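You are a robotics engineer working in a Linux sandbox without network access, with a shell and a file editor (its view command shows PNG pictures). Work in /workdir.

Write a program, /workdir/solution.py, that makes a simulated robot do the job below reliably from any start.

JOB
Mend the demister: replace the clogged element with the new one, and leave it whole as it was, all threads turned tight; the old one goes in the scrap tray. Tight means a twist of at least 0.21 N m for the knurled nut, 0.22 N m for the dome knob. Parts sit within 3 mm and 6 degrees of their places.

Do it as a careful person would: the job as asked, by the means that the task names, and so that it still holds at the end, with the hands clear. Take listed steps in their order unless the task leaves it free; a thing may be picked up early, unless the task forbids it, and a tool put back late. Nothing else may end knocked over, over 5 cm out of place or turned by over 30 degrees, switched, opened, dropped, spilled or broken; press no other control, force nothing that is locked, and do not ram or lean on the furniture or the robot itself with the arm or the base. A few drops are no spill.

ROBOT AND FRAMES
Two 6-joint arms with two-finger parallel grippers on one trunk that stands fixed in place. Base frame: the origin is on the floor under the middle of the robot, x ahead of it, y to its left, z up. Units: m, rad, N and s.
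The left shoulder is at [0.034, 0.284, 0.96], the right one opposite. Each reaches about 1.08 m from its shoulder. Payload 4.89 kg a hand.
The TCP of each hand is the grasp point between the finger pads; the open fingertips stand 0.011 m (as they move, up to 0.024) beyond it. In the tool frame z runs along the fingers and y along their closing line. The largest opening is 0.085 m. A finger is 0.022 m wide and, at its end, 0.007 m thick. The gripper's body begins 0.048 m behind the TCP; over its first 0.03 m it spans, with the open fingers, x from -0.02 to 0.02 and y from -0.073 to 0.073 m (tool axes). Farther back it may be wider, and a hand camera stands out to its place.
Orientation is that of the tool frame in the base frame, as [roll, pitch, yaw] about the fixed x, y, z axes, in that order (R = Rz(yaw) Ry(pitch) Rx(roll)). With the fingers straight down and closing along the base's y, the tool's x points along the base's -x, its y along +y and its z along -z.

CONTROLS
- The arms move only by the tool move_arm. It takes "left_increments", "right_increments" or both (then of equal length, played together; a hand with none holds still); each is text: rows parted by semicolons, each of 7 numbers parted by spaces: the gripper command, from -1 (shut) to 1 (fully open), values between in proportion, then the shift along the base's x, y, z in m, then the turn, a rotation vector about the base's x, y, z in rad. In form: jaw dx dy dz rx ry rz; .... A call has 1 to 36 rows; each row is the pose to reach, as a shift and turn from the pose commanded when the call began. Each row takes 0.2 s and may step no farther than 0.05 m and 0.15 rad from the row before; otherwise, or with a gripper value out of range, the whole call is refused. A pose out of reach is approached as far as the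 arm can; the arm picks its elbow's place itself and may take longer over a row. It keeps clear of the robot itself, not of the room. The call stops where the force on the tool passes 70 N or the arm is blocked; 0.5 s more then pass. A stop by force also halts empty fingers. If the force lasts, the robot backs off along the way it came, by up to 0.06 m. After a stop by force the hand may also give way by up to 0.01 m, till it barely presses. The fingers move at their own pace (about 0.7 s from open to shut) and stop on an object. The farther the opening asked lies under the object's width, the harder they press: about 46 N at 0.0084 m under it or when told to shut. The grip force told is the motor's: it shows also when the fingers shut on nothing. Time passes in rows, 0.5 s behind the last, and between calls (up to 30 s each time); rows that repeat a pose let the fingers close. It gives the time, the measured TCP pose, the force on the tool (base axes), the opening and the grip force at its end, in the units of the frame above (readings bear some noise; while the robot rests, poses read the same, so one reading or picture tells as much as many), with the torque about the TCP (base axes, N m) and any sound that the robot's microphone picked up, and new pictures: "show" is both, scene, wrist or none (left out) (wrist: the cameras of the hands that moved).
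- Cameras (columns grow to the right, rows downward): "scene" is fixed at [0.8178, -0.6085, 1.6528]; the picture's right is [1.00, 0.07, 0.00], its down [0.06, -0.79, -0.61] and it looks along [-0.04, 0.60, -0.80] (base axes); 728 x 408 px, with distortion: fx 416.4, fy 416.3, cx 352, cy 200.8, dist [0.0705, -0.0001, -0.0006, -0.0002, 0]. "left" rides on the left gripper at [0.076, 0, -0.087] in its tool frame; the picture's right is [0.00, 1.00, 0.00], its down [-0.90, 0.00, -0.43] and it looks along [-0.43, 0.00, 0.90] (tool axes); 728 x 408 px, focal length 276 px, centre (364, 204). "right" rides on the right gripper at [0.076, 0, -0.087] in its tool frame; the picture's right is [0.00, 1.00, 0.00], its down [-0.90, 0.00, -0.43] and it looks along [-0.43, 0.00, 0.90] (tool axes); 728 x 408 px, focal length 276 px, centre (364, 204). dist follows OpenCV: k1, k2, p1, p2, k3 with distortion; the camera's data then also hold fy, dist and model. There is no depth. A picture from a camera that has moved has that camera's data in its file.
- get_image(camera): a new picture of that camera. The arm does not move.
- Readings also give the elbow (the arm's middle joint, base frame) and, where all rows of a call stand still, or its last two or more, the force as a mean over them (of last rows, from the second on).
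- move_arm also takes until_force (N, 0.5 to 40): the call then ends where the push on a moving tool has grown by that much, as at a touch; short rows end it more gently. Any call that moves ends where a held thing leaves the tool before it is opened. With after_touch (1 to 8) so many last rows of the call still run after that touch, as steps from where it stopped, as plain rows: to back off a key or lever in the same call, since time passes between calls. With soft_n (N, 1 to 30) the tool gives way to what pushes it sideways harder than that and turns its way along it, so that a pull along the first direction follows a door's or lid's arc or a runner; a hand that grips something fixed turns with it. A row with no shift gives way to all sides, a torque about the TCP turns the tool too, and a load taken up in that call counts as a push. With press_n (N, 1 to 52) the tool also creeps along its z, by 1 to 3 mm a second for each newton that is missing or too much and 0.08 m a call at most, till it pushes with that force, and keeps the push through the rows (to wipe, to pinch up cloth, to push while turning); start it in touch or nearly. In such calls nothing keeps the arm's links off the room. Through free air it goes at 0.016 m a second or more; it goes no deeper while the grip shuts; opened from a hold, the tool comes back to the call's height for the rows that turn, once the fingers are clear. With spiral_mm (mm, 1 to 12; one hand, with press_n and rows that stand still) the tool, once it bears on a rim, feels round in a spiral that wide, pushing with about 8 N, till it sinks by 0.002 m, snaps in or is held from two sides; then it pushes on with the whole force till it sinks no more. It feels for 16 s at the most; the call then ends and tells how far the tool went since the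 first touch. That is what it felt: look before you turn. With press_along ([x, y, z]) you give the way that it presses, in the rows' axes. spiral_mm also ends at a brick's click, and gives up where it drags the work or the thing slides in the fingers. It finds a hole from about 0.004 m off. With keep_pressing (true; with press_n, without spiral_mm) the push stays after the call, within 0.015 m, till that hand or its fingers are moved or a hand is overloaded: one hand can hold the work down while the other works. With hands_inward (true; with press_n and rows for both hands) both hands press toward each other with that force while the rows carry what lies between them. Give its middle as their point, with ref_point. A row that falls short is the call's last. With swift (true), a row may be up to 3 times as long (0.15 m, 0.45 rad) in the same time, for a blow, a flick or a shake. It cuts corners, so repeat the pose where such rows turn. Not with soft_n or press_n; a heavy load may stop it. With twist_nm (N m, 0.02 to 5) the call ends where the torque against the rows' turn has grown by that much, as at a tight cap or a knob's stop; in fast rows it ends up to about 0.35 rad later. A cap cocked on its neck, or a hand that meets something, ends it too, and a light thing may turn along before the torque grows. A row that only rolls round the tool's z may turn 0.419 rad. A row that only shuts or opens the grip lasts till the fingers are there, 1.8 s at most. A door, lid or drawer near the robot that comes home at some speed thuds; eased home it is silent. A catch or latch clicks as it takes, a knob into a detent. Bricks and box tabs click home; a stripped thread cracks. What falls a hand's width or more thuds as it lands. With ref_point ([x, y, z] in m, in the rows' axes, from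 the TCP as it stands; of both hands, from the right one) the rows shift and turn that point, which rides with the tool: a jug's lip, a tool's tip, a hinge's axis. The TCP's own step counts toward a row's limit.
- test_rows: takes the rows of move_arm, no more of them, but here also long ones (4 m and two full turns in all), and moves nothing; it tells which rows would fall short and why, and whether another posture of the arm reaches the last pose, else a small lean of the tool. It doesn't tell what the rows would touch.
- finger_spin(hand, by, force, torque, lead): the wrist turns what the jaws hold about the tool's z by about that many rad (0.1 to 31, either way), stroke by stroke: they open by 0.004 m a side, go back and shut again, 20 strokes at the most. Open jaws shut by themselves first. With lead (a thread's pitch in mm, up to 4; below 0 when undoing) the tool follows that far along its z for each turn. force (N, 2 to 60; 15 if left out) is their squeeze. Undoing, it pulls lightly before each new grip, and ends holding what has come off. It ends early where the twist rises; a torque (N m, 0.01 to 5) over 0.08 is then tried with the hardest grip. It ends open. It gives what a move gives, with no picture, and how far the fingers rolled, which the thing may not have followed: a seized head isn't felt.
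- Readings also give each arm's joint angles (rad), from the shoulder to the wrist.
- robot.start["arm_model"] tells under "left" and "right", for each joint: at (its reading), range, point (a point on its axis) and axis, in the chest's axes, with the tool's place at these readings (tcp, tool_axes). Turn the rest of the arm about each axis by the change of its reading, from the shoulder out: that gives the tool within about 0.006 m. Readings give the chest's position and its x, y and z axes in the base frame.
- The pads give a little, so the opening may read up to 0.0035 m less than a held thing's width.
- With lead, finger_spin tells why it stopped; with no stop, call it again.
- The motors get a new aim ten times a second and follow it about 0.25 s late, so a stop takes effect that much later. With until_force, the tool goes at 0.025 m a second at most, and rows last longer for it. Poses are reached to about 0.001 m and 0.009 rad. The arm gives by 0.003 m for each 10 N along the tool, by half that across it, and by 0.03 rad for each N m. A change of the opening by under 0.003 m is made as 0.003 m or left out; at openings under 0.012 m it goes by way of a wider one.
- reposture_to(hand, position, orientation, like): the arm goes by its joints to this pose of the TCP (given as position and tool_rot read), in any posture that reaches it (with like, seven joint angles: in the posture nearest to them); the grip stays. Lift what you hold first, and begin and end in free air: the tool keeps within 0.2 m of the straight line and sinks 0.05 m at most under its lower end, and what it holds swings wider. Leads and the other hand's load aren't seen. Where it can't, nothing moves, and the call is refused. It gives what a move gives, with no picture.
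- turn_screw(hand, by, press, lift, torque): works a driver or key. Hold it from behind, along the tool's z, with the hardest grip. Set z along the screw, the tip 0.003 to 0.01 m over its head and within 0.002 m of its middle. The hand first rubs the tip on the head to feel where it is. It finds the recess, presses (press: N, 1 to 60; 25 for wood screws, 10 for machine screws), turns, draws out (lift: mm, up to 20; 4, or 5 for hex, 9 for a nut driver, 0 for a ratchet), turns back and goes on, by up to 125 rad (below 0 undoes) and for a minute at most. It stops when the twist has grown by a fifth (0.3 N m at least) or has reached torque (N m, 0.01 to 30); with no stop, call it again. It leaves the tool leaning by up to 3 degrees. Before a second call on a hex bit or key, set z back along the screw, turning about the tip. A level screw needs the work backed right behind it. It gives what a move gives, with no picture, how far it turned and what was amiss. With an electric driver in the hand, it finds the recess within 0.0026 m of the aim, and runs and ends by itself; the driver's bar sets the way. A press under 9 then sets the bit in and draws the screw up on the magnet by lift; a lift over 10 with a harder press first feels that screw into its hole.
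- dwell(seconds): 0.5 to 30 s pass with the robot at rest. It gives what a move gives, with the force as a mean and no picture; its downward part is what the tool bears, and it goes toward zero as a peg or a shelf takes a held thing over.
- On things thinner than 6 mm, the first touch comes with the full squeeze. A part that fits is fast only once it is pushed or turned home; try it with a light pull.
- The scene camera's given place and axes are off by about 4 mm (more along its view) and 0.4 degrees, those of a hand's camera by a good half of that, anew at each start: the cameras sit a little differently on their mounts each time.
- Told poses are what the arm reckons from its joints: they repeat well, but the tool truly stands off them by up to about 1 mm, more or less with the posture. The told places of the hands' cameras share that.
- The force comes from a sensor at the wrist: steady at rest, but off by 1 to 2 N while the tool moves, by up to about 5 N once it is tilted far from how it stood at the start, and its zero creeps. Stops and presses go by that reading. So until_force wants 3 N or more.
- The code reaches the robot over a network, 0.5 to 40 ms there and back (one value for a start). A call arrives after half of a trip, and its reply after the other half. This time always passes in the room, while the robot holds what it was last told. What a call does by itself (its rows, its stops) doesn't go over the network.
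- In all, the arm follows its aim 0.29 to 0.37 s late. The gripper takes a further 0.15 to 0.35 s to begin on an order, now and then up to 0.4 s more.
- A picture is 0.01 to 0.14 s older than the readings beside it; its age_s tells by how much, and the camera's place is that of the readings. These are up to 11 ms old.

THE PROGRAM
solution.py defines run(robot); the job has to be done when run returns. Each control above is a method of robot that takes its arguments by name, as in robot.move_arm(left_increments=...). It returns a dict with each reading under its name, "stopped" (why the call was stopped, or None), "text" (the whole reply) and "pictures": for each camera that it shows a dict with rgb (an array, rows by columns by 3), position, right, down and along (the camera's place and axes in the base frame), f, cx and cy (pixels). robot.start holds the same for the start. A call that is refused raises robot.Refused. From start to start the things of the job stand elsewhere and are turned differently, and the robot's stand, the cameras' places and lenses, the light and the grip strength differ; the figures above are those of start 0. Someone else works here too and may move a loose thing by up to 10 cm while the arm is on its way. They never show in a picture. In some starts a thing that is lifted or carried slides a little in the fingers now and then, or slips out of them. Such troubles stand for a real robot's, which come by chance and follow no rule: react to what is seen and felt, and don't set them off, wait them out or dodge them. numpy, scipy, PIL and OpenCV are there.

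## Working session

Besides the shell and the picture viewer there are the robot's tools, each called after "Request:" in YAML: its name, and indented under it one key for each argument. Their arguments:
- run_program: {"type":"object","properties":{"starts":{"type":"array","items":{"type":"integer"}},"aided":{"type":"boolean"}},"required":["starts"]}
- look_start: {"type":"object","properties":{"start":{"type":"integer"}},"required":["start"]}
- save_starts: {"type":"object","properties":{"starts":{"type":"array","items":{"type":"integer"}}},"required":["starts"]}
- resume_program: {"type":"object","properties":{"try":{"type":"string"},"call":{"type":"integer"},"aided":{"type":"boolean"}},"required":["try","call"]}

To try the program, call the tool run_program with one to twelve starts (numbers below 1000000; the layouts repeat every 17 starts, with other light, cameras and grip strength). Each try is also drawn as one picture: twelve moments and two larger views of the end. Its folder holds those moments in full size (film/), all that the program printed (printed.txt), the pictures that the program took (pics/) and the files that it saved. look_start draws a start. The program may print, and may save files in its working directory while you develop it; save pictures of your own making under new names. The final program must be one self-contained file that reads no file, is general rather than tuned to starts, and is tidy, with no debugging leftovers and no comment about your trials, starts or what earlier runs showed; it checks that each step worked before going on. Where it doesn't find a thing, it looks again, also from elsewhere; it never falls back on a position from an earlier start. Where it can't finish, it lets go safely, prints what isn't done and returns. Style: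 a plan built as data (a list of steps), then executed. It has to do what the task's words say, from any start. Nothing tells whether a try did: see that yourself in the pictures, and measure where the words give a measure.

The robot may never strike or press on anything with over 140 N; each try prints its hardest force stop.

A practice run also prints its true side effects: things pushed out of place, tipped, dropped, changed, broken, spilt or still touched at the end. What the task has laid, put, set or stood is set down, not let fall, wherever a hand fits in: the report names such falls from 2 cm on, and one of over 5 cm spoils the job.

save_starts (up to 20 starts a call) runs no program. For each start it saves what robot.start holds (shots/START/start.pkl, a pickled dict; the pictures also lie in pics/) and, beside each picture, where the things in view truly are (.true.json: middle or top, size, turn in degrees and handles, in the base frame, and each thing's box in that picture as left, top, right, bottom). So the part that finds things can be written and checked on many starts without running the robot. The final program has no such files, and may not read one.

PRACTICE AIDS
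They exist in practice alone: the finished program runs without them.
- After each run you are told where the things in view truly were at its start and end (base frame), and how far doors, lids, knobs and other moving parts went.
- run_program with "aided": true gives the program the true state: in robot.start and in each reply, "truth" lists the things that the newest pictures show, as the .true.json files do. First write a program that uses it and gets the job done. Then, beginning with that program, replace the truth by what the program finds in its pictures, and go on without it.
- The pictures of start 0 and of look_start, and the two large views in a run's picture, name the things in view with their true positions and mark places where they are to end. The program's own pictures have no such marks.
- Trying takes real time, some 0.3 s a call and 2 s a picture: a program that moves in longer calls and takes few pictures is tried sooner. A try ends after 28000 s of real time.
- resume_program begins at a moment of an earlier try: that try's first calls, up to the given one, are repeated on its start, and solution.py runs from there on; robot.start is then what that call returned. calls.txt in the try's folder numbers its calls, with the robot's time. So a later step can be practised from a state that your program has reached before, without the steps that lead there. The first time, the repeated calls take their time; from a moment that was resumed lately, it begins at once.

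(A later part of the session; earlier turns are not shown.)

View /workdir/pics/z1.png

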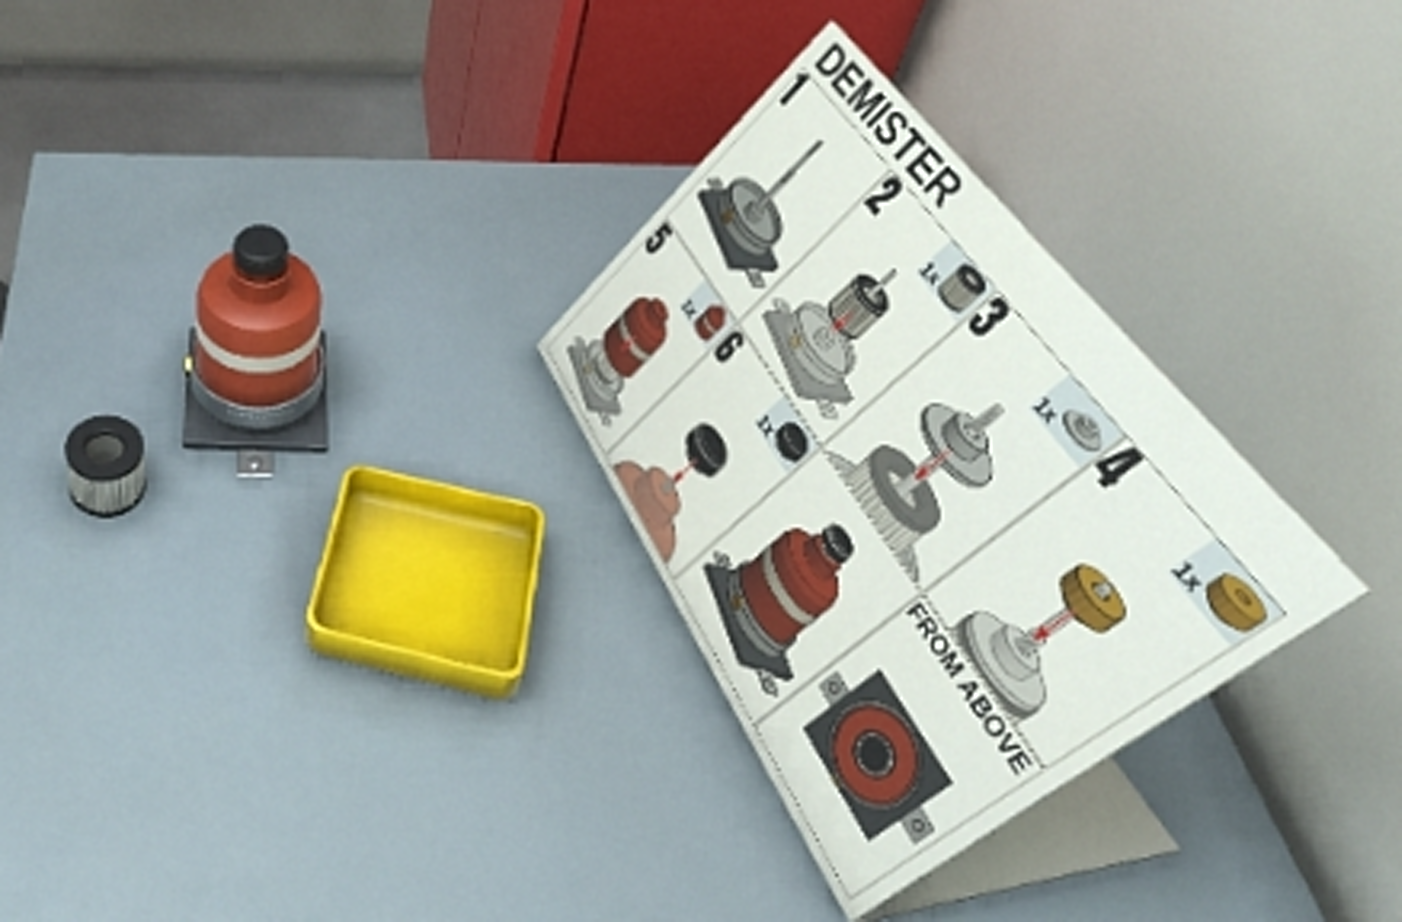

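View /workdir/pics/z2.png

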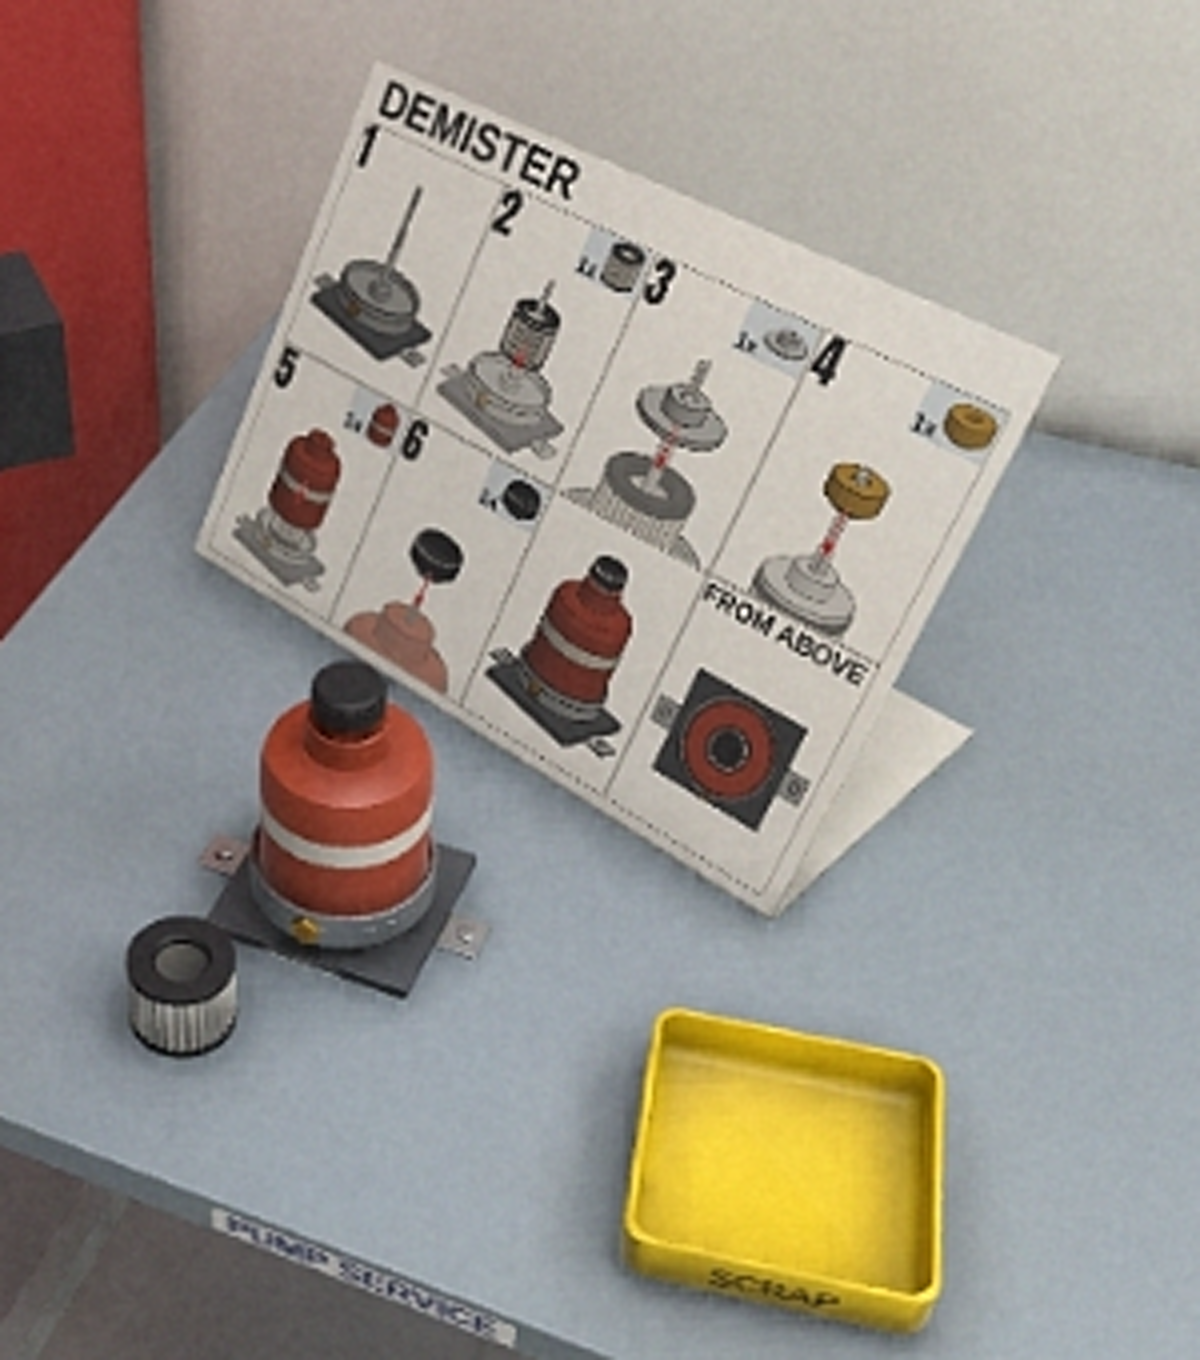

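```bash
mkdir -p /workdir/dev && cd /workdir && cat > dev/base.py <<'EOF'
import numpy as np, cv2, pickle, json
from scipy.spatial.transform import Rotation as Rot
np.set_printoptions(precision=4, suppress=True)
DOWN = np.diag([-1.0, 1.0, -1.0])
def tool(yaw=0.0, lean=0.0):
    return Rot.from_euler('z', yaw).as_matrix() @ Rot.from_euler('y', -lean).as_matrix() @ DOWN
class H:
    def __init__(s, robot, side='right', jaw=1.0):
        s.r=robot; s.side=side; s.last=robot.start; s.jaw=jaw; s.n=0
    @property
    def p(s): return np.array(s.last[s.side+'_position'])
    @property
    def R(s): return Rot.from_euler('xyz', s.last[s.side+'_tool_rot']).as_matrix()
    @property
    def w(s): return s.last[s.side+'_gripper_width']
    def note(s, tag, full=False):
        l=s.last; k=s.side
        print(tag, 't',l['time_s'], 'p',l[k+'_position'], 'rpy',l[k+'_tool_rot'], 'F',l[k+'_wrist_force'], 'T',l[k+'_torque'], 'w',l[k+'_gripper_width'], 'g',l[k+'_finger_force'], 'stop',l['stopped'])
        extra=[x for x in l['text'].split('\n') if not x.startswith(('left_','right_','time_s','chest'))]
        if extra: print('      TEXT', extra)
    def rows(s, rows, **kw):
        txt='; '.join(' '.join('%.5f'%v for v in r) for r in rows)
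        s.last=s.r.move_arm(**{s.side+'_increments':txt}, **kw)
        return s.last
    def go(s, p=None, R=None, jaw=None, step=0.04, hold=0, **kw):
        if jaw is not None: s.jaw=jaw
        d=np.zeros(3) if p is None else np.asarray(p,float)-s.p
        rv=np.zeros(3) if R is None else Rot.from_matrix(R@s.R.T).as_rotvec()
        n=max(1,int(np.ceil(max(np.linalg.norm(d)/step, np.linalg.norm(rv)/0.13))))
        n=min(n,36-hold)
        rows=[[s.jaw,*(d*i/n),*(rv*i/n)] for i in range(1,n+1)]
        rows+= [rows[-1]]*hold
        return s.rows(rows, **kw)
    def grip(s, width):
        s.jaw=float(np.clip(width/0.085*2-1,-1,1))
        return s.rows([[s.jaw,0,0,0,0,0,0]]*2)
    def pic(s, name, cam=None):
        cam=cam or s.side
        r=s.r.get_image(camera=cam)
        pickle.dump(r, open(name+'.pkl','wb'))
        return r
    def truth(s, r=None):
        r=r or s.last
        return {t['name']:t for t in r.get('truth',[])}
    def spin(s, **kw):
        s.last=s.r.finger_spin(hand=s.side, **kw); return s.last
EOF
cat > dev/e1.py <<'EOF'
def run(robot):
    import os; print(os.getcwd())
    h=H(robot)
    print(robot.start.keys()); print(robot.start['truth'])
    T=h.truth(robot.start)
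    k=np.array(T['dome knob']['centre'])
    h.go([k[0]-0.03,k[1],1.02],tool(0)); h.note('above')
    r=h.pic('a1'); print(r.keys(), r['text'])
    h.go([k[0]+0.0,k[1],1.0],tool(0.78,0.6)); h.note('board')
    h.pic('a2')
    h.go([k[0],k[1],0.95],tool(0)); h.note('above')
    h.pic('a3')
    h.go([k[0],k[1],0.91],tool(0)); h.note('above')
    h.pic('a4')
    h.go([k[0],k[1],0.884],tool(0),jaw=0.2); h.note('at knob')
    h.pic('a5')
    h.grip(0.02); h.note('grip')
    h.pic('a6')
    for i in range(4):
        h.spin(by=-12, force=20, torque=1.0, lead=-1.25); h.note('spin')
        r=h.pic('b%d'%i); print(h.truth(r).get('dome knob'))
        if h.w<0.037: break
EOF
cat dev/base.py dev/e1.py > solution.py
```

```text
(no output)
```

Request:
run_program:
  starts: [2]
  aided: true

```text
start 2: the program ran to its end; ended at 43 s after 14 calls; force stops 0; side effects: none; picture: runs/002_start2/film.png
truly, at the start (base frame, m): element middle [0.755, -0.217, 0.762], turned 129.0 degrees; filter dome middle [0.764, -0.085, 0.818], turned -45.0 degrees; dome knob middle [0.764, -0.085, 0.878], turned -45.0 degrees; scrap tray top [0.955, -0.123, 0.744], turned -59.0 degrees; fire hose cabinet right door middle [0.533, 0.526, 1.1], turned to 0.0 degrees (shut 0.0, open 100.0)
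truly, at the end (base frame, m): element middle [0.755, -0.217, 0.762], turned 129.0 degrees; filter dome middle [0.765, -0.085, 0.818], turned -44.0 degrees; dome knob middle [0.764, -0.085, 0.879], turned 8.0 degrees; scrap tray top [0.955, -0.123, 0.744], turned -59.0 degrees; scrap tray middle [0.955, -0.123, 0.755], turned -59.0 degrees; demister leaflet middle [1.105, 0.072, 0.873], turned -30.0 degrees; fire hose cabinet right door middle [0.533, 0.526, 1.1], turned to 0.0 degrees (shut 0.0, open 100.0)
truly, parts that move: fire hose cabinet right door turns from 0 (shut) to 100 (open) degrees: 0 at the start, 0 to 0 on the way, 0 at the end
st axes', 'truth', 'pictures', 'arm_model'])
[{'name': 'element', 'centre': [0.755, -0.217, 0.762], 'size': [0.052, 0.052, 0.044], 'yaw': 129.0, 'tilt': 0, 'foot_top_z': [0.74, 0.784]}, {'name': 'filter dome', 'centre': [0.764, -0.085, 0.818], 'size': [0.084, 0.084, 0.1], 'yaw': -45.0, 'tilt': 0, 'foot_top_z': [0.768, 0.868]}, {'name': 'dome knob', 'centre': [0.764, -0.085, 0.878], 'size': [0.036, 0.036, 0.021], 'yaw': -45.0, 'tilt': 0, 'foot_top_z': [0.868, 0.889]}, {'name': 'scrap tray', 'top': [0.955, -0.123, 0.744], 'size': [0.116, 0.116], 'yaw': -59.0}, {'name': 'fire hose cabinet right door', 'centre': [0.533, 0.526, 1.1], 'handles': [[0.388, 0.613, 1.0]], 'moves': 'turns', 'axis': [0.0, 0.0, 1.0], 'pivot': [0.667, 0.38, 0.0], 'now': 0.0, 'shut_open': [0.0, 100.0]}]
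above t 3.6 p [0.7342, -0.0849, 1.0202] rpy [-3.142, 0.0, 3.141] F [0.3, -0.3, -0.1] T [0.04, 0.04, 0.0] w 0.0852 g 0.0 stop None
      TEXT ["right joints allow a turn about the tool's z of: [2.793, -3.316]"]
dict_keys(['stopped', 'text', 'taken', 'truth', 'pictures']) taken
board t 6.8 p [0.7642, -0.085, 0.9992] rpy [-3.138, 0.602, -2.358] F [1.9, 0.5, 1.3] T [-0.15, 0.29, 0.07] w 0.0852 g 0.0 stop None
      TEXT ["right joints allow a turn about the tool's z of: [3.491, -2.443]"]
above t 9.1 p [0.7634, -0.085, 0.9514] rpy [-3.14, 0.002, 3.138] F [0.5, 0.3, -0.5] T [-0.05, 0.07, 0.01] w 0.0852 g 0.1 stop None
      TEXT ["right joints allow a turn about the tool's z of: [2.793, -3.316]"]
above t 10.2 p [0.7646, -0.0849, 0.9097] rpy [3.138, -0.005, 3.138] F [0.2, 0.0, 0.3] T [0.0, 0.03, 0.01] w 0.0852 g 0.0 stop None
      TEXT ["right joints allow a turn about the tool's z of: [2.793, -3.316]"]
at knob t 11.7 p [0.7638, -0.0852, 0.8834] rpy [-3.14, 0.002, -3.135] F [0.4, -0.3, 0.3] T [0.05, 0.06, 0.0] w 0.0512 g 0.1 stop None
      TEXT ["right joints allow a turn about the tool's z of: [2.793, -3.316]"]
grip t 13.4 p [0.7637, -0.0846, 0.8835] rpy [-3.142, 0.002, -3.135] F [0.5, 2.0, 0.2] T [0.41, 0.08, 0.08] w 0.0388 g 34.7 stop None
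      TEXT ["right joints allow a turn about the tool's z of: [2.793, -3.316]"]
spin t 43.1 p [0.7689, -0.1172, 0.8874] rpy [3.123, -0.011, -1.855] F [0.7, 0.3, -0.1] T [-0.03, 0.1, 0.0] w 0.0 g 28.2 stop the grip shut on nothing
      TEXT ['fingers rolled: -2.129', 'strokes: 2', 'stopped: the grip shut on nothing']
{'name': 'dome knob', 'centre': [0.764, -0.085, 0.879], 'size': [0.036, 0.036, 0.021], 'yaw': 8.0, 'tilt': 0, 'foot_top_z': [0.868, 0.889]}
```

```bash
cd /workdir; ls -R runs/002_start2 | head -60; cat runs/002_start2/calls.txt; head -c 600 runs/002_start2/printed.txt
```

```text
runs/002_start2:
a1.pkl
a2.pkl
a3.pkl
a4.pkl
a5.pkl
a6.pkl
b0.pkl
calls.txt
film
film.png
pics
printed.txt
solution.py

runs/002_start2/film:
00_0s.png
01_0s.png
02_7s.png
03_7s.png
04_7s.png
05_12s.png
06_12s.png
07_43s.png
08_43s.png
09_43s.png
10_43s.png
11_43s.png

runs/002_start2/pics:
000_left.json
000_left.png
000_right.json
000_right.png
000_scene.json
000_scene.png
002_right.json
002_right.png
005_right.json
005_right.png
007_right.json
007_right.png
009_right.json
009_right.png
011_right.json
011_right.png
014_right.json
014_right.png
017_right.json
017_right.png
1 3.6 s move_arm
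2 3.6 s get_image
3 6.8 s move_arm
4 6.8 s get_image
5 9.1 s move_arm
6 9.1 s get_image
7 10.2 s move_arm
8 10.2 s get_image
9 11.7 s move_arm
10 11.8 s get_image
11 13.4 s move_arm
12 13.5 s get_image
13 43.1 s finger_spin
14 43.1 s get_image
/workdir/runs/002_start2
dict_keys(['stopped', 'text', 'time_s', 'left_position', 'left_tool_rot', 'left_wrist_force', 'left_torque', 'left_gripper_width', 'left_finger_force', 'left_joint angles', 'left_elbow', 'right_position', 'right_tool_rot', 'right_wrist_force', 'right_torque', 'right_gripper_width', 'right_finger_force', 'right_joint angles', 'right_elbow', 'chest position', 'chest axes', 'truth', 'pictures', 'arm_model'])
[{'name': 'element', 'centre': [0.755, -0.217, 0.762], 'size': [0.052, 0.052, 0.044], 'yaw': 129.0, 'tilt': 0, 'foot_top_z': [0.74, 0.784]}, {'name': 'filter dome', '
```

View /workdir/runs/002_start2/film.png

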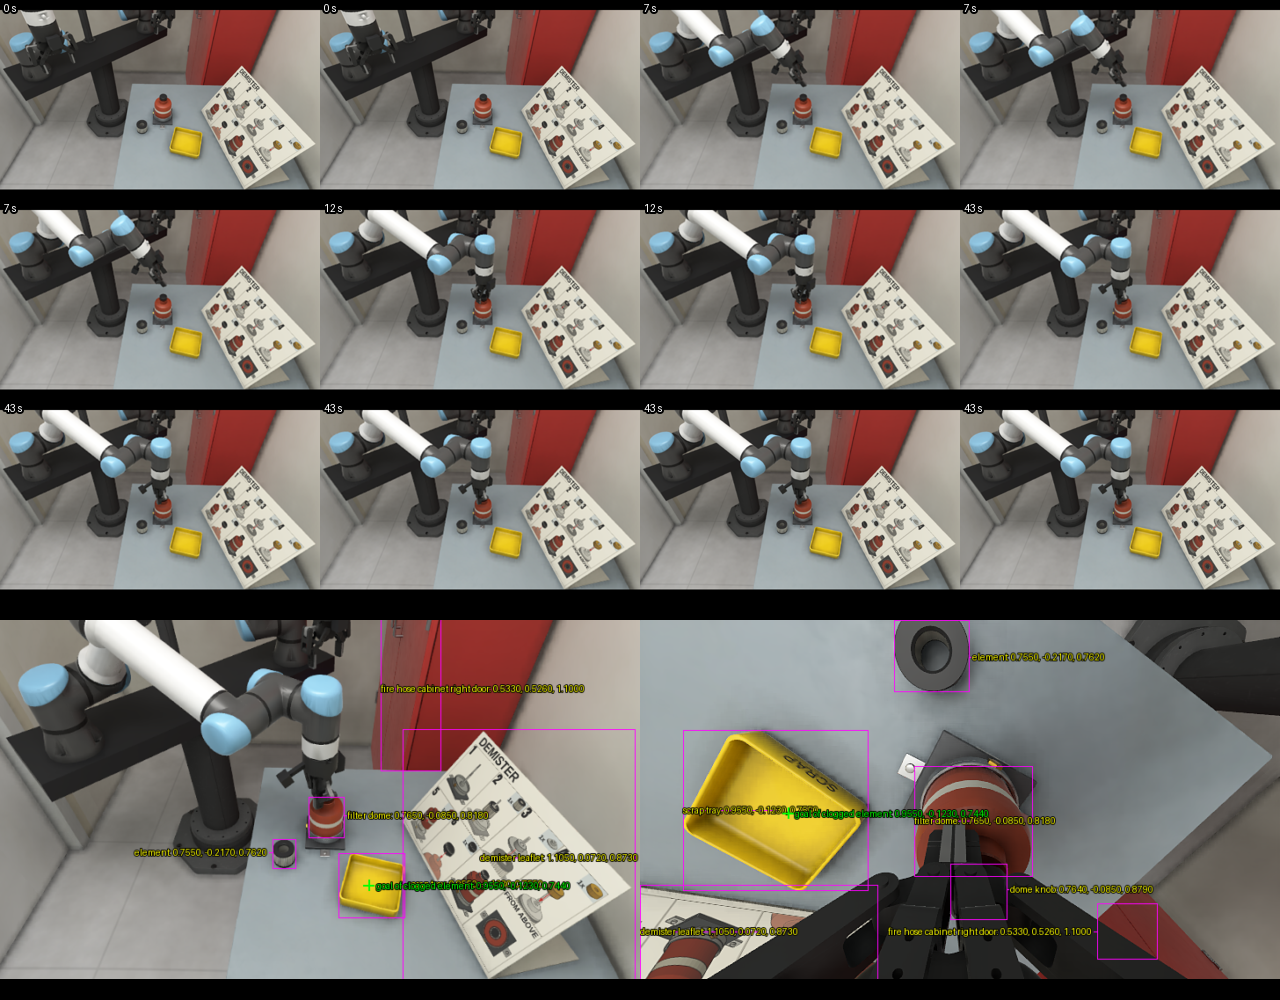

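```bash
cd /workdir; cat > dev/mont.py <<'EOF'
import sys,cv2,numpy as np,pickle
out=sys.argv[1]; cols=int(sys.argv[2]); ims=[]
for f in sys.argv[3:]:
    if f.endswith('.pkl'):
        r=pickle.load(open(f,'rb')); im=list(r['pictures'].values())[0]['rgb'][:,:,::-1].copy()
    else: im=cv2.imread(f)
    cv2.putText(im,f.split('/')[-1],(5,18),0,0.6,(0,255,0),2); ims.append(im)
while len(ims)%cols: ims.append(np.zeros_like(ims[0]))
cv2.imwrite(out,np.vstack([np.hstack(ims[i:i+cols]) for i in range(0,len(ims),cols)]))
EOF
python3 dev/mont.py pics/m.png 2 runs/002_start2/a?.pkl
```

```text
(no output)
```

View /workdir/pics/m.png

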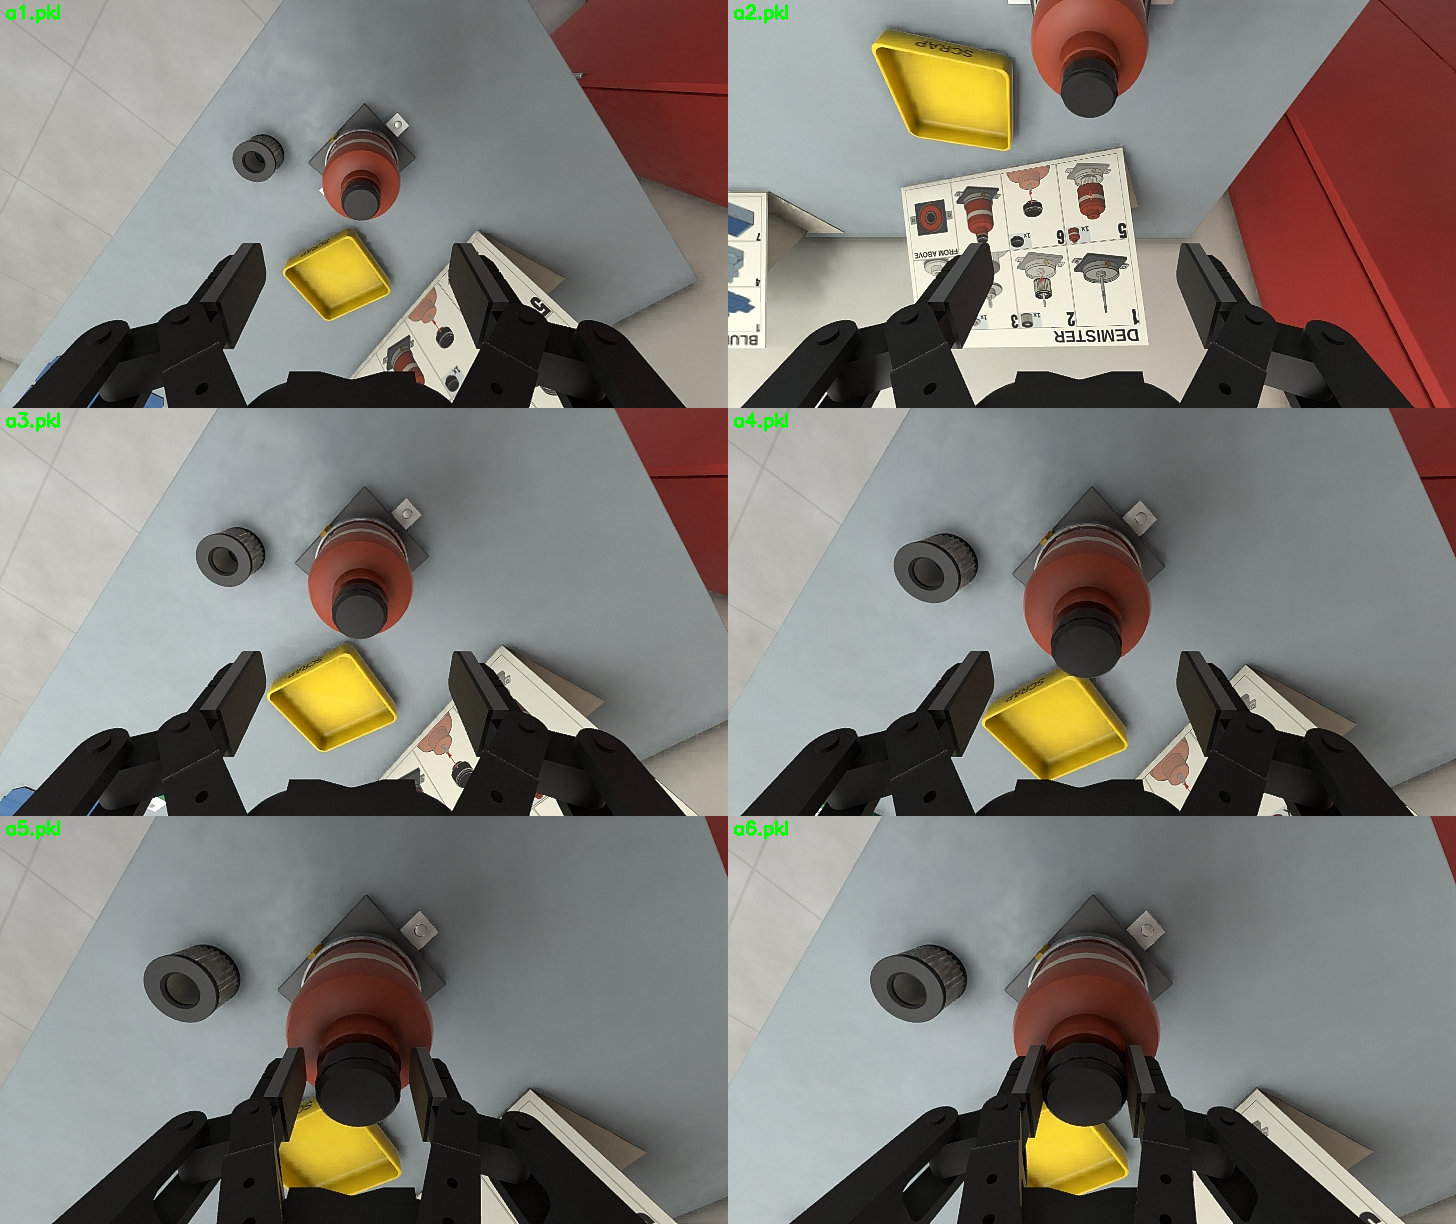

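```bash
cd /workdir; cat > dev/e1.py <<'EOF'
def run(robot):
    h=H(robot)
    T=h.truth(robot.start)
    k=np.array(T['dome knob']['centre'])
    h.go([k[0],k[1],0.95],tool(0),jaw=0.3); h.note('above')
    h.go([k[0],k[1],0.8955],tool(0),step=0.02,hold=2); h.note('at knob')
    h.grip(0.02); h.note('grip')
    h.pic('a6')
    for i in range(8):
        h.spin(by=-6.28, force=20, torque=1.0, lead=-1.25); h.note('spin')
        r=h.pic('b%d'%i); print(h.truth(r).get('dome knob'))
        if h.w<0.037: break
EOF
cat dev/base.py dev/e1.py > solution.py
```

```text
(no output)
```

Request:
run_program:
  starts: [2]
  aided: true

```text
start 2: the program ran to its end; ended at 254 s after 18 calls; force stops 0; side effects: mf knob is still touched; picture: runs/003_start2/film.png
truly, at the start (base frame, m): element middle [0.755, -0.217, 0.762], turned 129.0 degrees; filter dome middle [0.764, -0.085, 0.818], turned -45.0 degrees; dome knob middle [0.764, -0.085, 0.878], turned -45.0 degrees; scrap tray top [0.955, -0.123, 0.744], turned -59.0 degrees; fire hose cabinet right door middle [0.533, 0.526, 1.1], turned to 0.0 degrees (shut 0.0, open 100.0)
truly, at the end (base frame, m): element middle [0.755, -0.217, 0.762], turned 129.0 degrees; filter dome middle [0.764, -0.085, 0.818], turned -45.0 degrees; dome knob middle [0.763, -0.085, 0.89], turned 124.0 degrees; scrap tray top [0.955, -0.123, 0.744], turned -59.0 degrees; scrap tray middle [0.955, -0.123, 0.755], turned -59.0 degrees; demister leaflet middle [1.105, 0.072, 0.873], turned -30.0 degrees; fire hose cabinet right door middle [0.533, 0.526, 1.1], turned to 0.0 degrees (shut 0.0, open 100.0)
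truly, parts that move: fire hose cabinet right door turns from 0 (shut) to 100 (open) degrees: 0 at the start, 0 to 0 on the way, 0 at the end
, 1.9] T [0.43, 0.18, -0.1] w 0.0348 g 34.8 stop None
      TEXT ["right joints allow a turn about the tool's z of: [2.793, -3.316]"]
spin t 46.7 p [0.7636, -0.0846, 0.8961] rpy [-3.14, 0.005, 3.131] F [0.2, 0.0, 0.8] T [0.01, 0.02, 0.01] w 0.052 g 0.0 stop None
      TEXT ['fingers rolled: -6.283', 'strokes: 4']
{'name': 'dome knob', 'centre': [0.764, -0.085, 0.879], 'size': [0.036, 0.036, 0.021], 'yaw': -46.0, 'tilt': 0, 'foot_top_z': [0.869, 0.89]}
spin t 85.7 p [0.7635, -0.0846, 0.8966] rpy [3.14, 0.01, 3.128] F [0.2, 0.1, 0.1] T [-0.02, 0.02, 0.01] w 0.052 g 0.1 stop None
      TEXT ['fingers rolled: -6.283', 'strokes: 4']
{'name': 'dome knob', 'centre': [0.764, -0.085, 0.88], 'size': [0.036, 0.036, 0.021], 'yaw': -46.0, 'tilt': 0, 'foot_top_z': [0.87, 0.891]}
spin t 124.6 p [0.7627, -0.0846, 0.898] rpy [3.14, 0.019, 3.117] F [-0.1, 0.2, 0.6] T [-0.02, -0.01, 0.0] w 0.052 g 0.1 stop None
      TEXT ['fingers rolled: -6.283', 'strokes: 4']
{'name': 'dome knob', 'centre': [0.764, -0.085, 0.881], 'size': [0.036, 0.036, 0.021], 'yaw': -46.0, 'tilt': 0, 'foot_top_z': [0.871, 0.892]}
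spin t 164.5 p [0.7633, -0.0847, 0.8994] rpy [3.141, 0.028, 3.112] F [0.3, -0.3, 0.1] T [0.03, 0.04, 0.0] w 0.052 g 0.0 stop None
      TEXT ['fingers rolled: -6.283', 'strokes: 4']
{'name': 'dome knob', 'centre': [0.764, -0.085, 0.882], 'size': [0.036, 0.036, 0.021], 'yaw': -47.0, 'tilt': 0, 'foot_top_z': [0.872, 0.893]}
spin t 204.0 p [0.763, -0.0846, 0.9003] rpy [-3.134, 0.038, 3.116] F [0.6, 0.1, 0.1] T [-0.02, 0.08, 0.01] w 0.052 g 0.0 stop None
      TEXT ['fingers rolled: -6.283', 'strokes: 4']
{'name': 'dome knob', 'centre': [0.764, -0.085, 0.883], 'size': [0.036, 0.036, 0.021], 'yaw': -46.0, 'tilt': 0, 'foot_top_z': [0.873, 0.894]}
spin t 244.5 p [0.7629, -0.0845, 0.9013] rpy [-3.14, 0.037, 3.108] F [0.6, 0.1, 0.0] T [-0.01, 0.09, 0.0] w 0.052 g 0.2 stop None
      TEXT ['fingers rolled: -6.283', 'strokes: 4']
{'name': 'dome knob', 'centre': [0.764, -0.085, 0.884], 'size': [0.036, 0.036, 0.021], 'yaw': -46.0, 'tilt': 0, 'foot_top_z': [0.874, 0.895]}
spin t 254.0 p [0.7626, -0.0844, 0.9068] rpy [-3.137, -0.035, -0.209] F [0.7, 0.6, -0.4] T [-0.09, 0.1, -0.01] w 0.0348 g 34.4 stop it has come off its thread and is still held
      TEXT ['fingers rolled: -2.967', 'strokes: 2', 'stopped: it has come off its thread and is still held']
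{'name': 'dome knob', 'centre': [0.763, -0.085, 0.89], 'size': [0.036, 0.036, 0.021], 'yaw': 124.0, 'tilt': 4, 'foot_top_z': [0.878, 0.902]}
```

```bash
cd /workdir; cat runs/003_start2/calls.txt; ls -la --time-style=full-iso runs/003_start2; cat > dev/e2.py <<'EOF'
def show(h,name,cam=None):
    r=h.pic(name,cam)
    for n,t in h.truth(r).items():
        if 'cabinet' not in n: print('    ',t)
def run(robot):
    h=H(robot,jaw=-1)
    k=np.array([0.764,-0.085])
    h.go(h.p+[0,0,0.05],step=0.01); h.note('lift')
    show(h,'c0')
    h.go([0.70,-0.0,0.96],tool(0)); h.note('over')
    show(h,'c1')
    h.go([0.68,-0.02,0.79]); h.note('low')
    h.go([0.68,-0.02,0.755],until_force=4,step=0.004); h.note('touch')
    h.grip(0.055); h.note('open')
    show(h,'c2')
    h.go(h.p+[0,0,0.06]); show(h,'c3')
    h.go(h.p+[0,0,0.14]); 
    h.go([k[0],k[1],0.94],tool(0)); show(h,'c4')
    h.go([k[0],k[1],0.90],tool(0)); show(h,'c5')
    h.go([k[0],k[1],0.874],tool(0),step=0.005,until_force=6); h.note('at neck')
    h.grip(0.0); h.note('grip')
    show(h,'c6')
    h.go(h.p+[0,0,0.125],step=0.008); h.note('lift')
    show(h,'c7'); show(h,'c7s','scene')
    h.go([0.84,-0.28,1.0]); h.note('over')
    h.go([0.84,-0.28,0.865]); h.note('low')
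    h.go([0.84,-0.28,0.835],until_force=4,step=0.004); h.note('touch')
    h.grip(0.06); h.note('open')
    h.go(h.p+[0,0,0.1]); show(h,'c8')
    h.go([k[0],k[1],0.95],tool(0),jaw=1); show(h,'c9')
    h.go([k[0],k[1],0.90],tool(0)); show(h,'d0'); show(h,'d0s','scene')
    h.go([k[0]-0.03,k[1],0.91],tool(0,0.6)); show(h,'d1')
    h.go([k[0]-0.05,k[1],0.88],tool(0,0.9)); show(h,'d2')
EOF
cat dev/base.py dev/e2.py > solution.py
```

```text
1 3.8 s move_arm
2 6.3 s move_arm
3 8.0 s move_arm
4 8.0 s get_image
5 46.7 s finger_spin
6 46.8 s get_image
7 85.7 s finger_spin
8 85.7 s get_image
9 124.6 s finger_spin
10 124.7 s get_image
11 164.5 s finger_spin
12 164.6 s get_image
13 204.0 s finger_spin
14 204.1 s get_image
15 244.5 s finger_spin
16 244.6 s get_image
17 254.0 s finger_spin
18 254.0 s get_image
total 8024
drwxr-xr-x 4 agent agent    4096 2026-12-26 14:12:19.756776084 +0000 .
drwxr-xr-x 4 agent agent    4096 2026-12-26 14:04:16.132797803 +0000 ..
-rw-r--r-- 1 agent agent  892674 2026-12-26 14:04:28.554443974 +0000 a6.pkl
-rw-r--r-- 1 agent agent  892674 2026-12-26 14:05:57.482506385 +0000 b0.pkl
-rw-r--r-- 1 agent agent  892674 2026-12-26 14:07:27.832392189 +0000 b1.pkl
-rw-r--r-- 1 agent agent  892674 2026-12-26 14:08:26.932541151 +0000 b2.pkl
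-rw-r--r-- 1 agent agent  892674 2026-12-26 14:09:29.972783709 +0000 b3.pkl
-rw-r--r-- 1 agent agent  892674 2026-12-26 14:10:28.914580110 +0000 b4.pkl
-rw-r--r-- 1 agent agent  892674 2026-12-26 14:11:27.254699322 +0000 b5.pkl
-rw-r--r-- 1 agent agent  892674 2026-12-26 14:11:45.299861467 +0000 b6.pkl
-rw-r--r-- 1 agent agent     368 1970-01-01 00:00:00.000000000 +0000 calls.txt
drwxr-xr-x 2 agent agent    4096 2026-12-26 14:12:19.744776085 +0000 film
-rw-r--r-- 1 agent agent 1041551 1970-01-01 00:00:00.000000000 +0000 film.png
drwxr-xr-x 2 agent agent    4096 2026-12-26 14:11:45.285225441 +0000 pics
-rw-r--r-- 1 agent agent    3001 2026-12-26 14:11:45.299861467 +0000 printed.txt
-rw-r--r-- 1 agent agent    2681 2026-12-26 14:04:16.136797803 +0000 solution.py
```

Request:
resume_program:
  try: "003_start2"
  call: 17
  aided: true

```text
start 2: the program ran to its end; ended at 294 s after 36 calls; force stops 0; side effects: none; picture: runs/004_start2/film.png
truly, at the start (base frame, m): element middle [0.755, -0.217, 0.762], turned 129.0 degrees; filter dome middle [0.764, -0.085, 0.818], turned -45.0 degrees; dome knob middle [0.764, -0.085, 0.878], turned -45.0 degrees; scrap tray top [0.955, -0.123, 0.744], turned -59.0 degrees; fire hose cabinet right door middle [0.533, 0.526, 1.1], turned to 0.0 degrees (shut 0.0, open 100.0)
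truly, at the end (base frame, m): element middle [0.755, -0.217, 0.762], turned 129.0 degrees; clamp plate middle [0.764, -0.085, 0.819], turned -45.0 degrees; filter dome middle [0.839, -0.28, 0.79], turned -45.0 degrees; knurled nut middle [0.764, -0.085, 0.833], turned -45.0 degrees; dome knob middle [0.68, -0.02, 0.75], turned -44.0 degrees; clogged element middle [0.764, -0.085, 0.79], turned -45.0 degrees; scrap tray top [0.955, -0.123, 0.744], turned -59.0 degrees; scrap tray middle [0.955, -0.123, 0.755], turned -59.0 degrees; fire hose cabinet right door middle [0.533, 0.526, 1.1], turned to 0.0 degrees (shut 0.0, open 100.0); demister leaflet middle [1.105, 0.072, 0.873], turned -30.0 degrees
truly, parts that move: fire hose cabinet right door turns from 0 (shut) to 100 (open) degrees: 0 at the start, 0 to 0 on the way, 0 at the end
77]}
     {'name': 'demister leaflet', 'centre': [1.105, 0.072, 0.873], 'size': [0.42, 0.193, 0.265], 'yaw': -30.0, 'tilt': 0, 'foot_top_z': [0.74, 1.005]}
     {'name': 'element', 'centre': [0.755, -0.217, 0.762], 'size': [0.052, 0.052, 0.044], 'yaw': 129.0, 'tilt': 0, 'foot_top_z': [0.74, 0.784]}
     {'name': 'clamp plate', 'centre': [0.764, -0.085, 0.819], 'size': [0.05, 0.05, 0.014], 'yaw': -45.0, 'tilt': 0, 'foot_top_z': [0.812, 0.826]}
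     {'name': 'filter dome', 'centre': [0.839, -0.28, 0.79], 'size': [0.084, 0.084, 0.1], 'yaw': -45.0, 'tilt': 0, 'foot_top_z': [0.74, 0.84]}
     {'name': 'knurled nut', 'centre': [0.764, -0.085, 0.833], 'size': [0.029, 0.029, 0.015], 'yaw': -45.0, 'tilt': 0, 'foot_top_z': [0.826, 0.841]}
     {'name': 'dome knob', 'centre': [0.68, -0.02, 0.75], 'size': [0.036, 0.036, 0.021], 'yaw': -44.0, 'tilt': 0, 'foot_top_z': [0.74, 0.761]}
     {'name': 'clogged element', 'centre': [0.764, -0.085, 0.79], 'size': [0.052, 0.052, 0.044], 'yaw': -45.0, 'tilt': 0, 'foot_top_z': [0.768, 0.812]}
     {'name': 'scrap tray', 'centre': [0.955, -0.123, 0.755], 'size': [0.13, 0.13, 0.03], 'yaw': -59.0, 'tilt': 0, 'foot_top_z': [0.74, 0.77]}
     {'name': 'demister leaflet', 'centre': [1.105, 0.072, 0.873], 'size': [0.42, 0.193, 0.265], 'yaw': -30.0, 'tilt': 0, 'foot_top_z': [0.74, 1.005]}
     {'name': 'element', 'centre': [0.755, -0.217, 0.762], 'size': [0.052, 0.052, 0.044], 'yaw': 129.0, 'tilt': 0, 'foot_top_z': [0.74, 0.784]}
     {'name': 'clamp plate', 'centre': [0.764, -0.085, 0.819], 'size': [0.05, 0.05, 0.014], 'yaw': -45.0, 'tilt': 0, 'foot_top_z': [0.812, 0.826]}
     {'name': 'filter dome', 'centre': [0.839, -0.28, 0.79], 'size': [0.084, 0.084, 0.1], 'yaw': -45.0, 'tilt': 0, 'foot_top_z': [0.74, 0.84]}
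     {'name': 'knurled nut', 'centre': [0.764, -0.085, 0.833], 'size': [0.029, 0.029, 0.015], 'yaw': -45.0, 'tilt': 0, 'foot_top_z': [0.826, 0.841]}
     {'name': 'dome knob', 'centre': [0.68, -0.02, 0.75], 'size': [0.036, 0.036, 0.021], 'yaw': -44.0, 'tilt': 0, 'foot_top_z': [0.74, 0.761]}
     {'name': 'clogged element', 'centre': [0.764, -0.085, 0.79], 'size': [0.052, 0.052, 0.044], 'yaw': -45.0, 'tilt': 0, 'foot_top_z': [0.768, 0.812]}
     {'name': 'scrap tray', 'centre': [0.955, -0.123, 0.755], 'size': [0.13, 0.13, 0.03], 'yaw': -59.0, 'tilt': 0, 'foot_top_z': [0.74, 0.77]}
     {'name': 'demister leaflet', 'centre': [1.105, 0.072, 0.873], 'size': [0.42, 0.193, 0.265], 'yaw': -30.0, 'tilt': 0, 'foot_top_z': [0.74, 1.005]}
```

```bash
cd /workdir; grep -v "^     {" runs/004_start2/printed.txt | grep -v "joints allow"; cat runs/004_start2/calls.txt | tr '\n' ';'; R=runs/004_start2; python3 dev/mont.py pics/m.png 2 $R/c0.pkl $R/c3.pkl $R/c4.pkl $R/c6.pkl $R/c7.pkl $R/c8.pkl;  python3 dev/mont.py pics/m2.png 2 $R/c9.pkl $R/d0.pkl $R/d0s.pkl $R/d1.pkl $R/d2.pkl $R/c7s.pkl
```

```text
lift t 255.8 p [0.7621, -0.0845, 0.9568] rpy [-3.136, -0.035, -0.21] F [0.7, -0.4, -0.2] T [0.05, 0.09, -0.01] w 0.0348 g 34.1 stop None
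over t 261.3 p [0.7005, 0.0006, 0.9605] rpy [3.138, -0.001, -3.14] F [1.0, 0.0, -0.4] T [-0.01, 0.13, 0.01] w 0.0348 g 34.7 stop None
low t 263.0 p [0.68, -0.0205, 0.7905] rpy [3.138, 0.0, -3.14] F [0.8, 0.5, 0.2] T [-0.06, 0.11, 0.0] w 0.0348 g 34.3 stop None
touch t 265.1 p [0.6802, -0.0201, 0.7677] rpy [3.138, 0.0, -3.14] F [0.3, -0.1, 1.6] T [0.0, 0.1, 0.01] w 0.0348 g 34.6 stop stopped in row 8 (right hand): the force on the tool changed by as much as was asked; the commanded pose now lies on the row's line, as far along as the tool got
open t 266.8 p [0.6802, -0.0201, 0.7678] rpy [3.138, -0.001, -3.14] F [0.8, 0.0, 0.2] T [-0.01, 0.11, 0.0] w 0.0548 g 0.1 stop None
at neck t 273.5 p [0.7645, -0.0859, 0.874] rpy [3.14, -0.005, -3.14] F [0.6, 0.6, 0.2] T [-0.11, 0.08, 0.01] w 0.0548 g 0.1 stop None
grip t 275.8 p [0.7644, -0.0855, 0.8741] rpy [3.14, -0.005, -3.14] F [0.1, 0.7, 0.3] T [-0.12, 0.07, 0.01] w 0.0384 g 34.5 stop None
lift t 279.7 p [0.7645, -0.0857, 0.9982] rpy [3.14, -0.005, -3.14] F [0.5, 0.2, -2.9] T [-0.04, 0.07, -0.01] w 0.0384 g 34.3 stop None
over t 281.7 p [0.8399, -0.2793, 1.0007] rpy [3.14, -0.005, -3.14] F [0.3, 0.3, -2.6] T [-0.06, 0.04, -0.01] w 0.0384 g 34.8 stop None
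low t 283.1 p [0.8402, -0.2803, 0.8652] rpy [3.14, -0.004, -3.14] F [0.4, 0.4, -1.9] T [-0.05, 0.05, 0.01] w 0.0384 g 34.7 stop None
touch t 285.2 p [0.8403, -0.2802, 0.8461] rpy [3.14, -0.005, -3.14] F [0.6, 0.3, -2.0] T [-0.04, 0.06, 0.01] w 0.0384 g 34.4 stop stopped in row 8 (right hand): the force on the tool changed by as much as was asked; the commanded pose now lies on the row's line, as far along as the tool got
open t 286.7 p [0.8399, -0.2799, 0.8461] rpy [3.14, -0.005, -3.14] F [0.6, 0.0, 0.5] T [0.0, 0.09, -0.01] w 0.0604 g 0.1 stop None
1 3.8 s move_arm;2 6.3 s move_arm;3 8.0 s move_arm;4 8.0 s get_image;5 46.7 s finger_spin;6 46.8 s get_image;7 85.7 s finger_spin;8 85.7 s get_image;9 124.6 s finger_spin;10 124.7 s get_image;11 164.5 s finger_spin;12 164.6 s get_image;13 204.0 s finger_spin;14 204.1 s get_image;15 244.5 s finger_spin;16 244.6 s get_image;17 254.0 s finger_spin;18 255.8 s move_arm;19 255.9 s get_image;20 261.3 s move_arm;21 261.3 s get_image;22 263.0 s move_arm;23 265.1 s move_arm;24 266.8 s move_arm;25 266.8 s get_image;26 267.9 s move_arm;27 267.9 s get_image;28 269.4 s move_arm;29 270.7 s move_arm;30 270.7 s get_image;31 271.6 s move_arm;32 271.6 s get_image;33 273.5 s move_arm;34 275.8 s move_arm;35 275.8 s get_image;36 279.7 s move_arm;37 279.7 s get_image;38 279.8 s get_image;39 281.7 s move_arm;40 283.1 s move_arm;41 285.2 s move_arm;42 286.7 s move_arm;43 287.9 s move_arm;44 288.0 s get_image;45 289.8 s move_arm;46 289.9 s get_image;47 291.0 s move_arm;48 291.0 s get_image;49 291.1 s get_image;50 292.7 s move_arm;51 292.8 s get_image;52 294.0 s move_arm;53 294.1 s get_image;
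```

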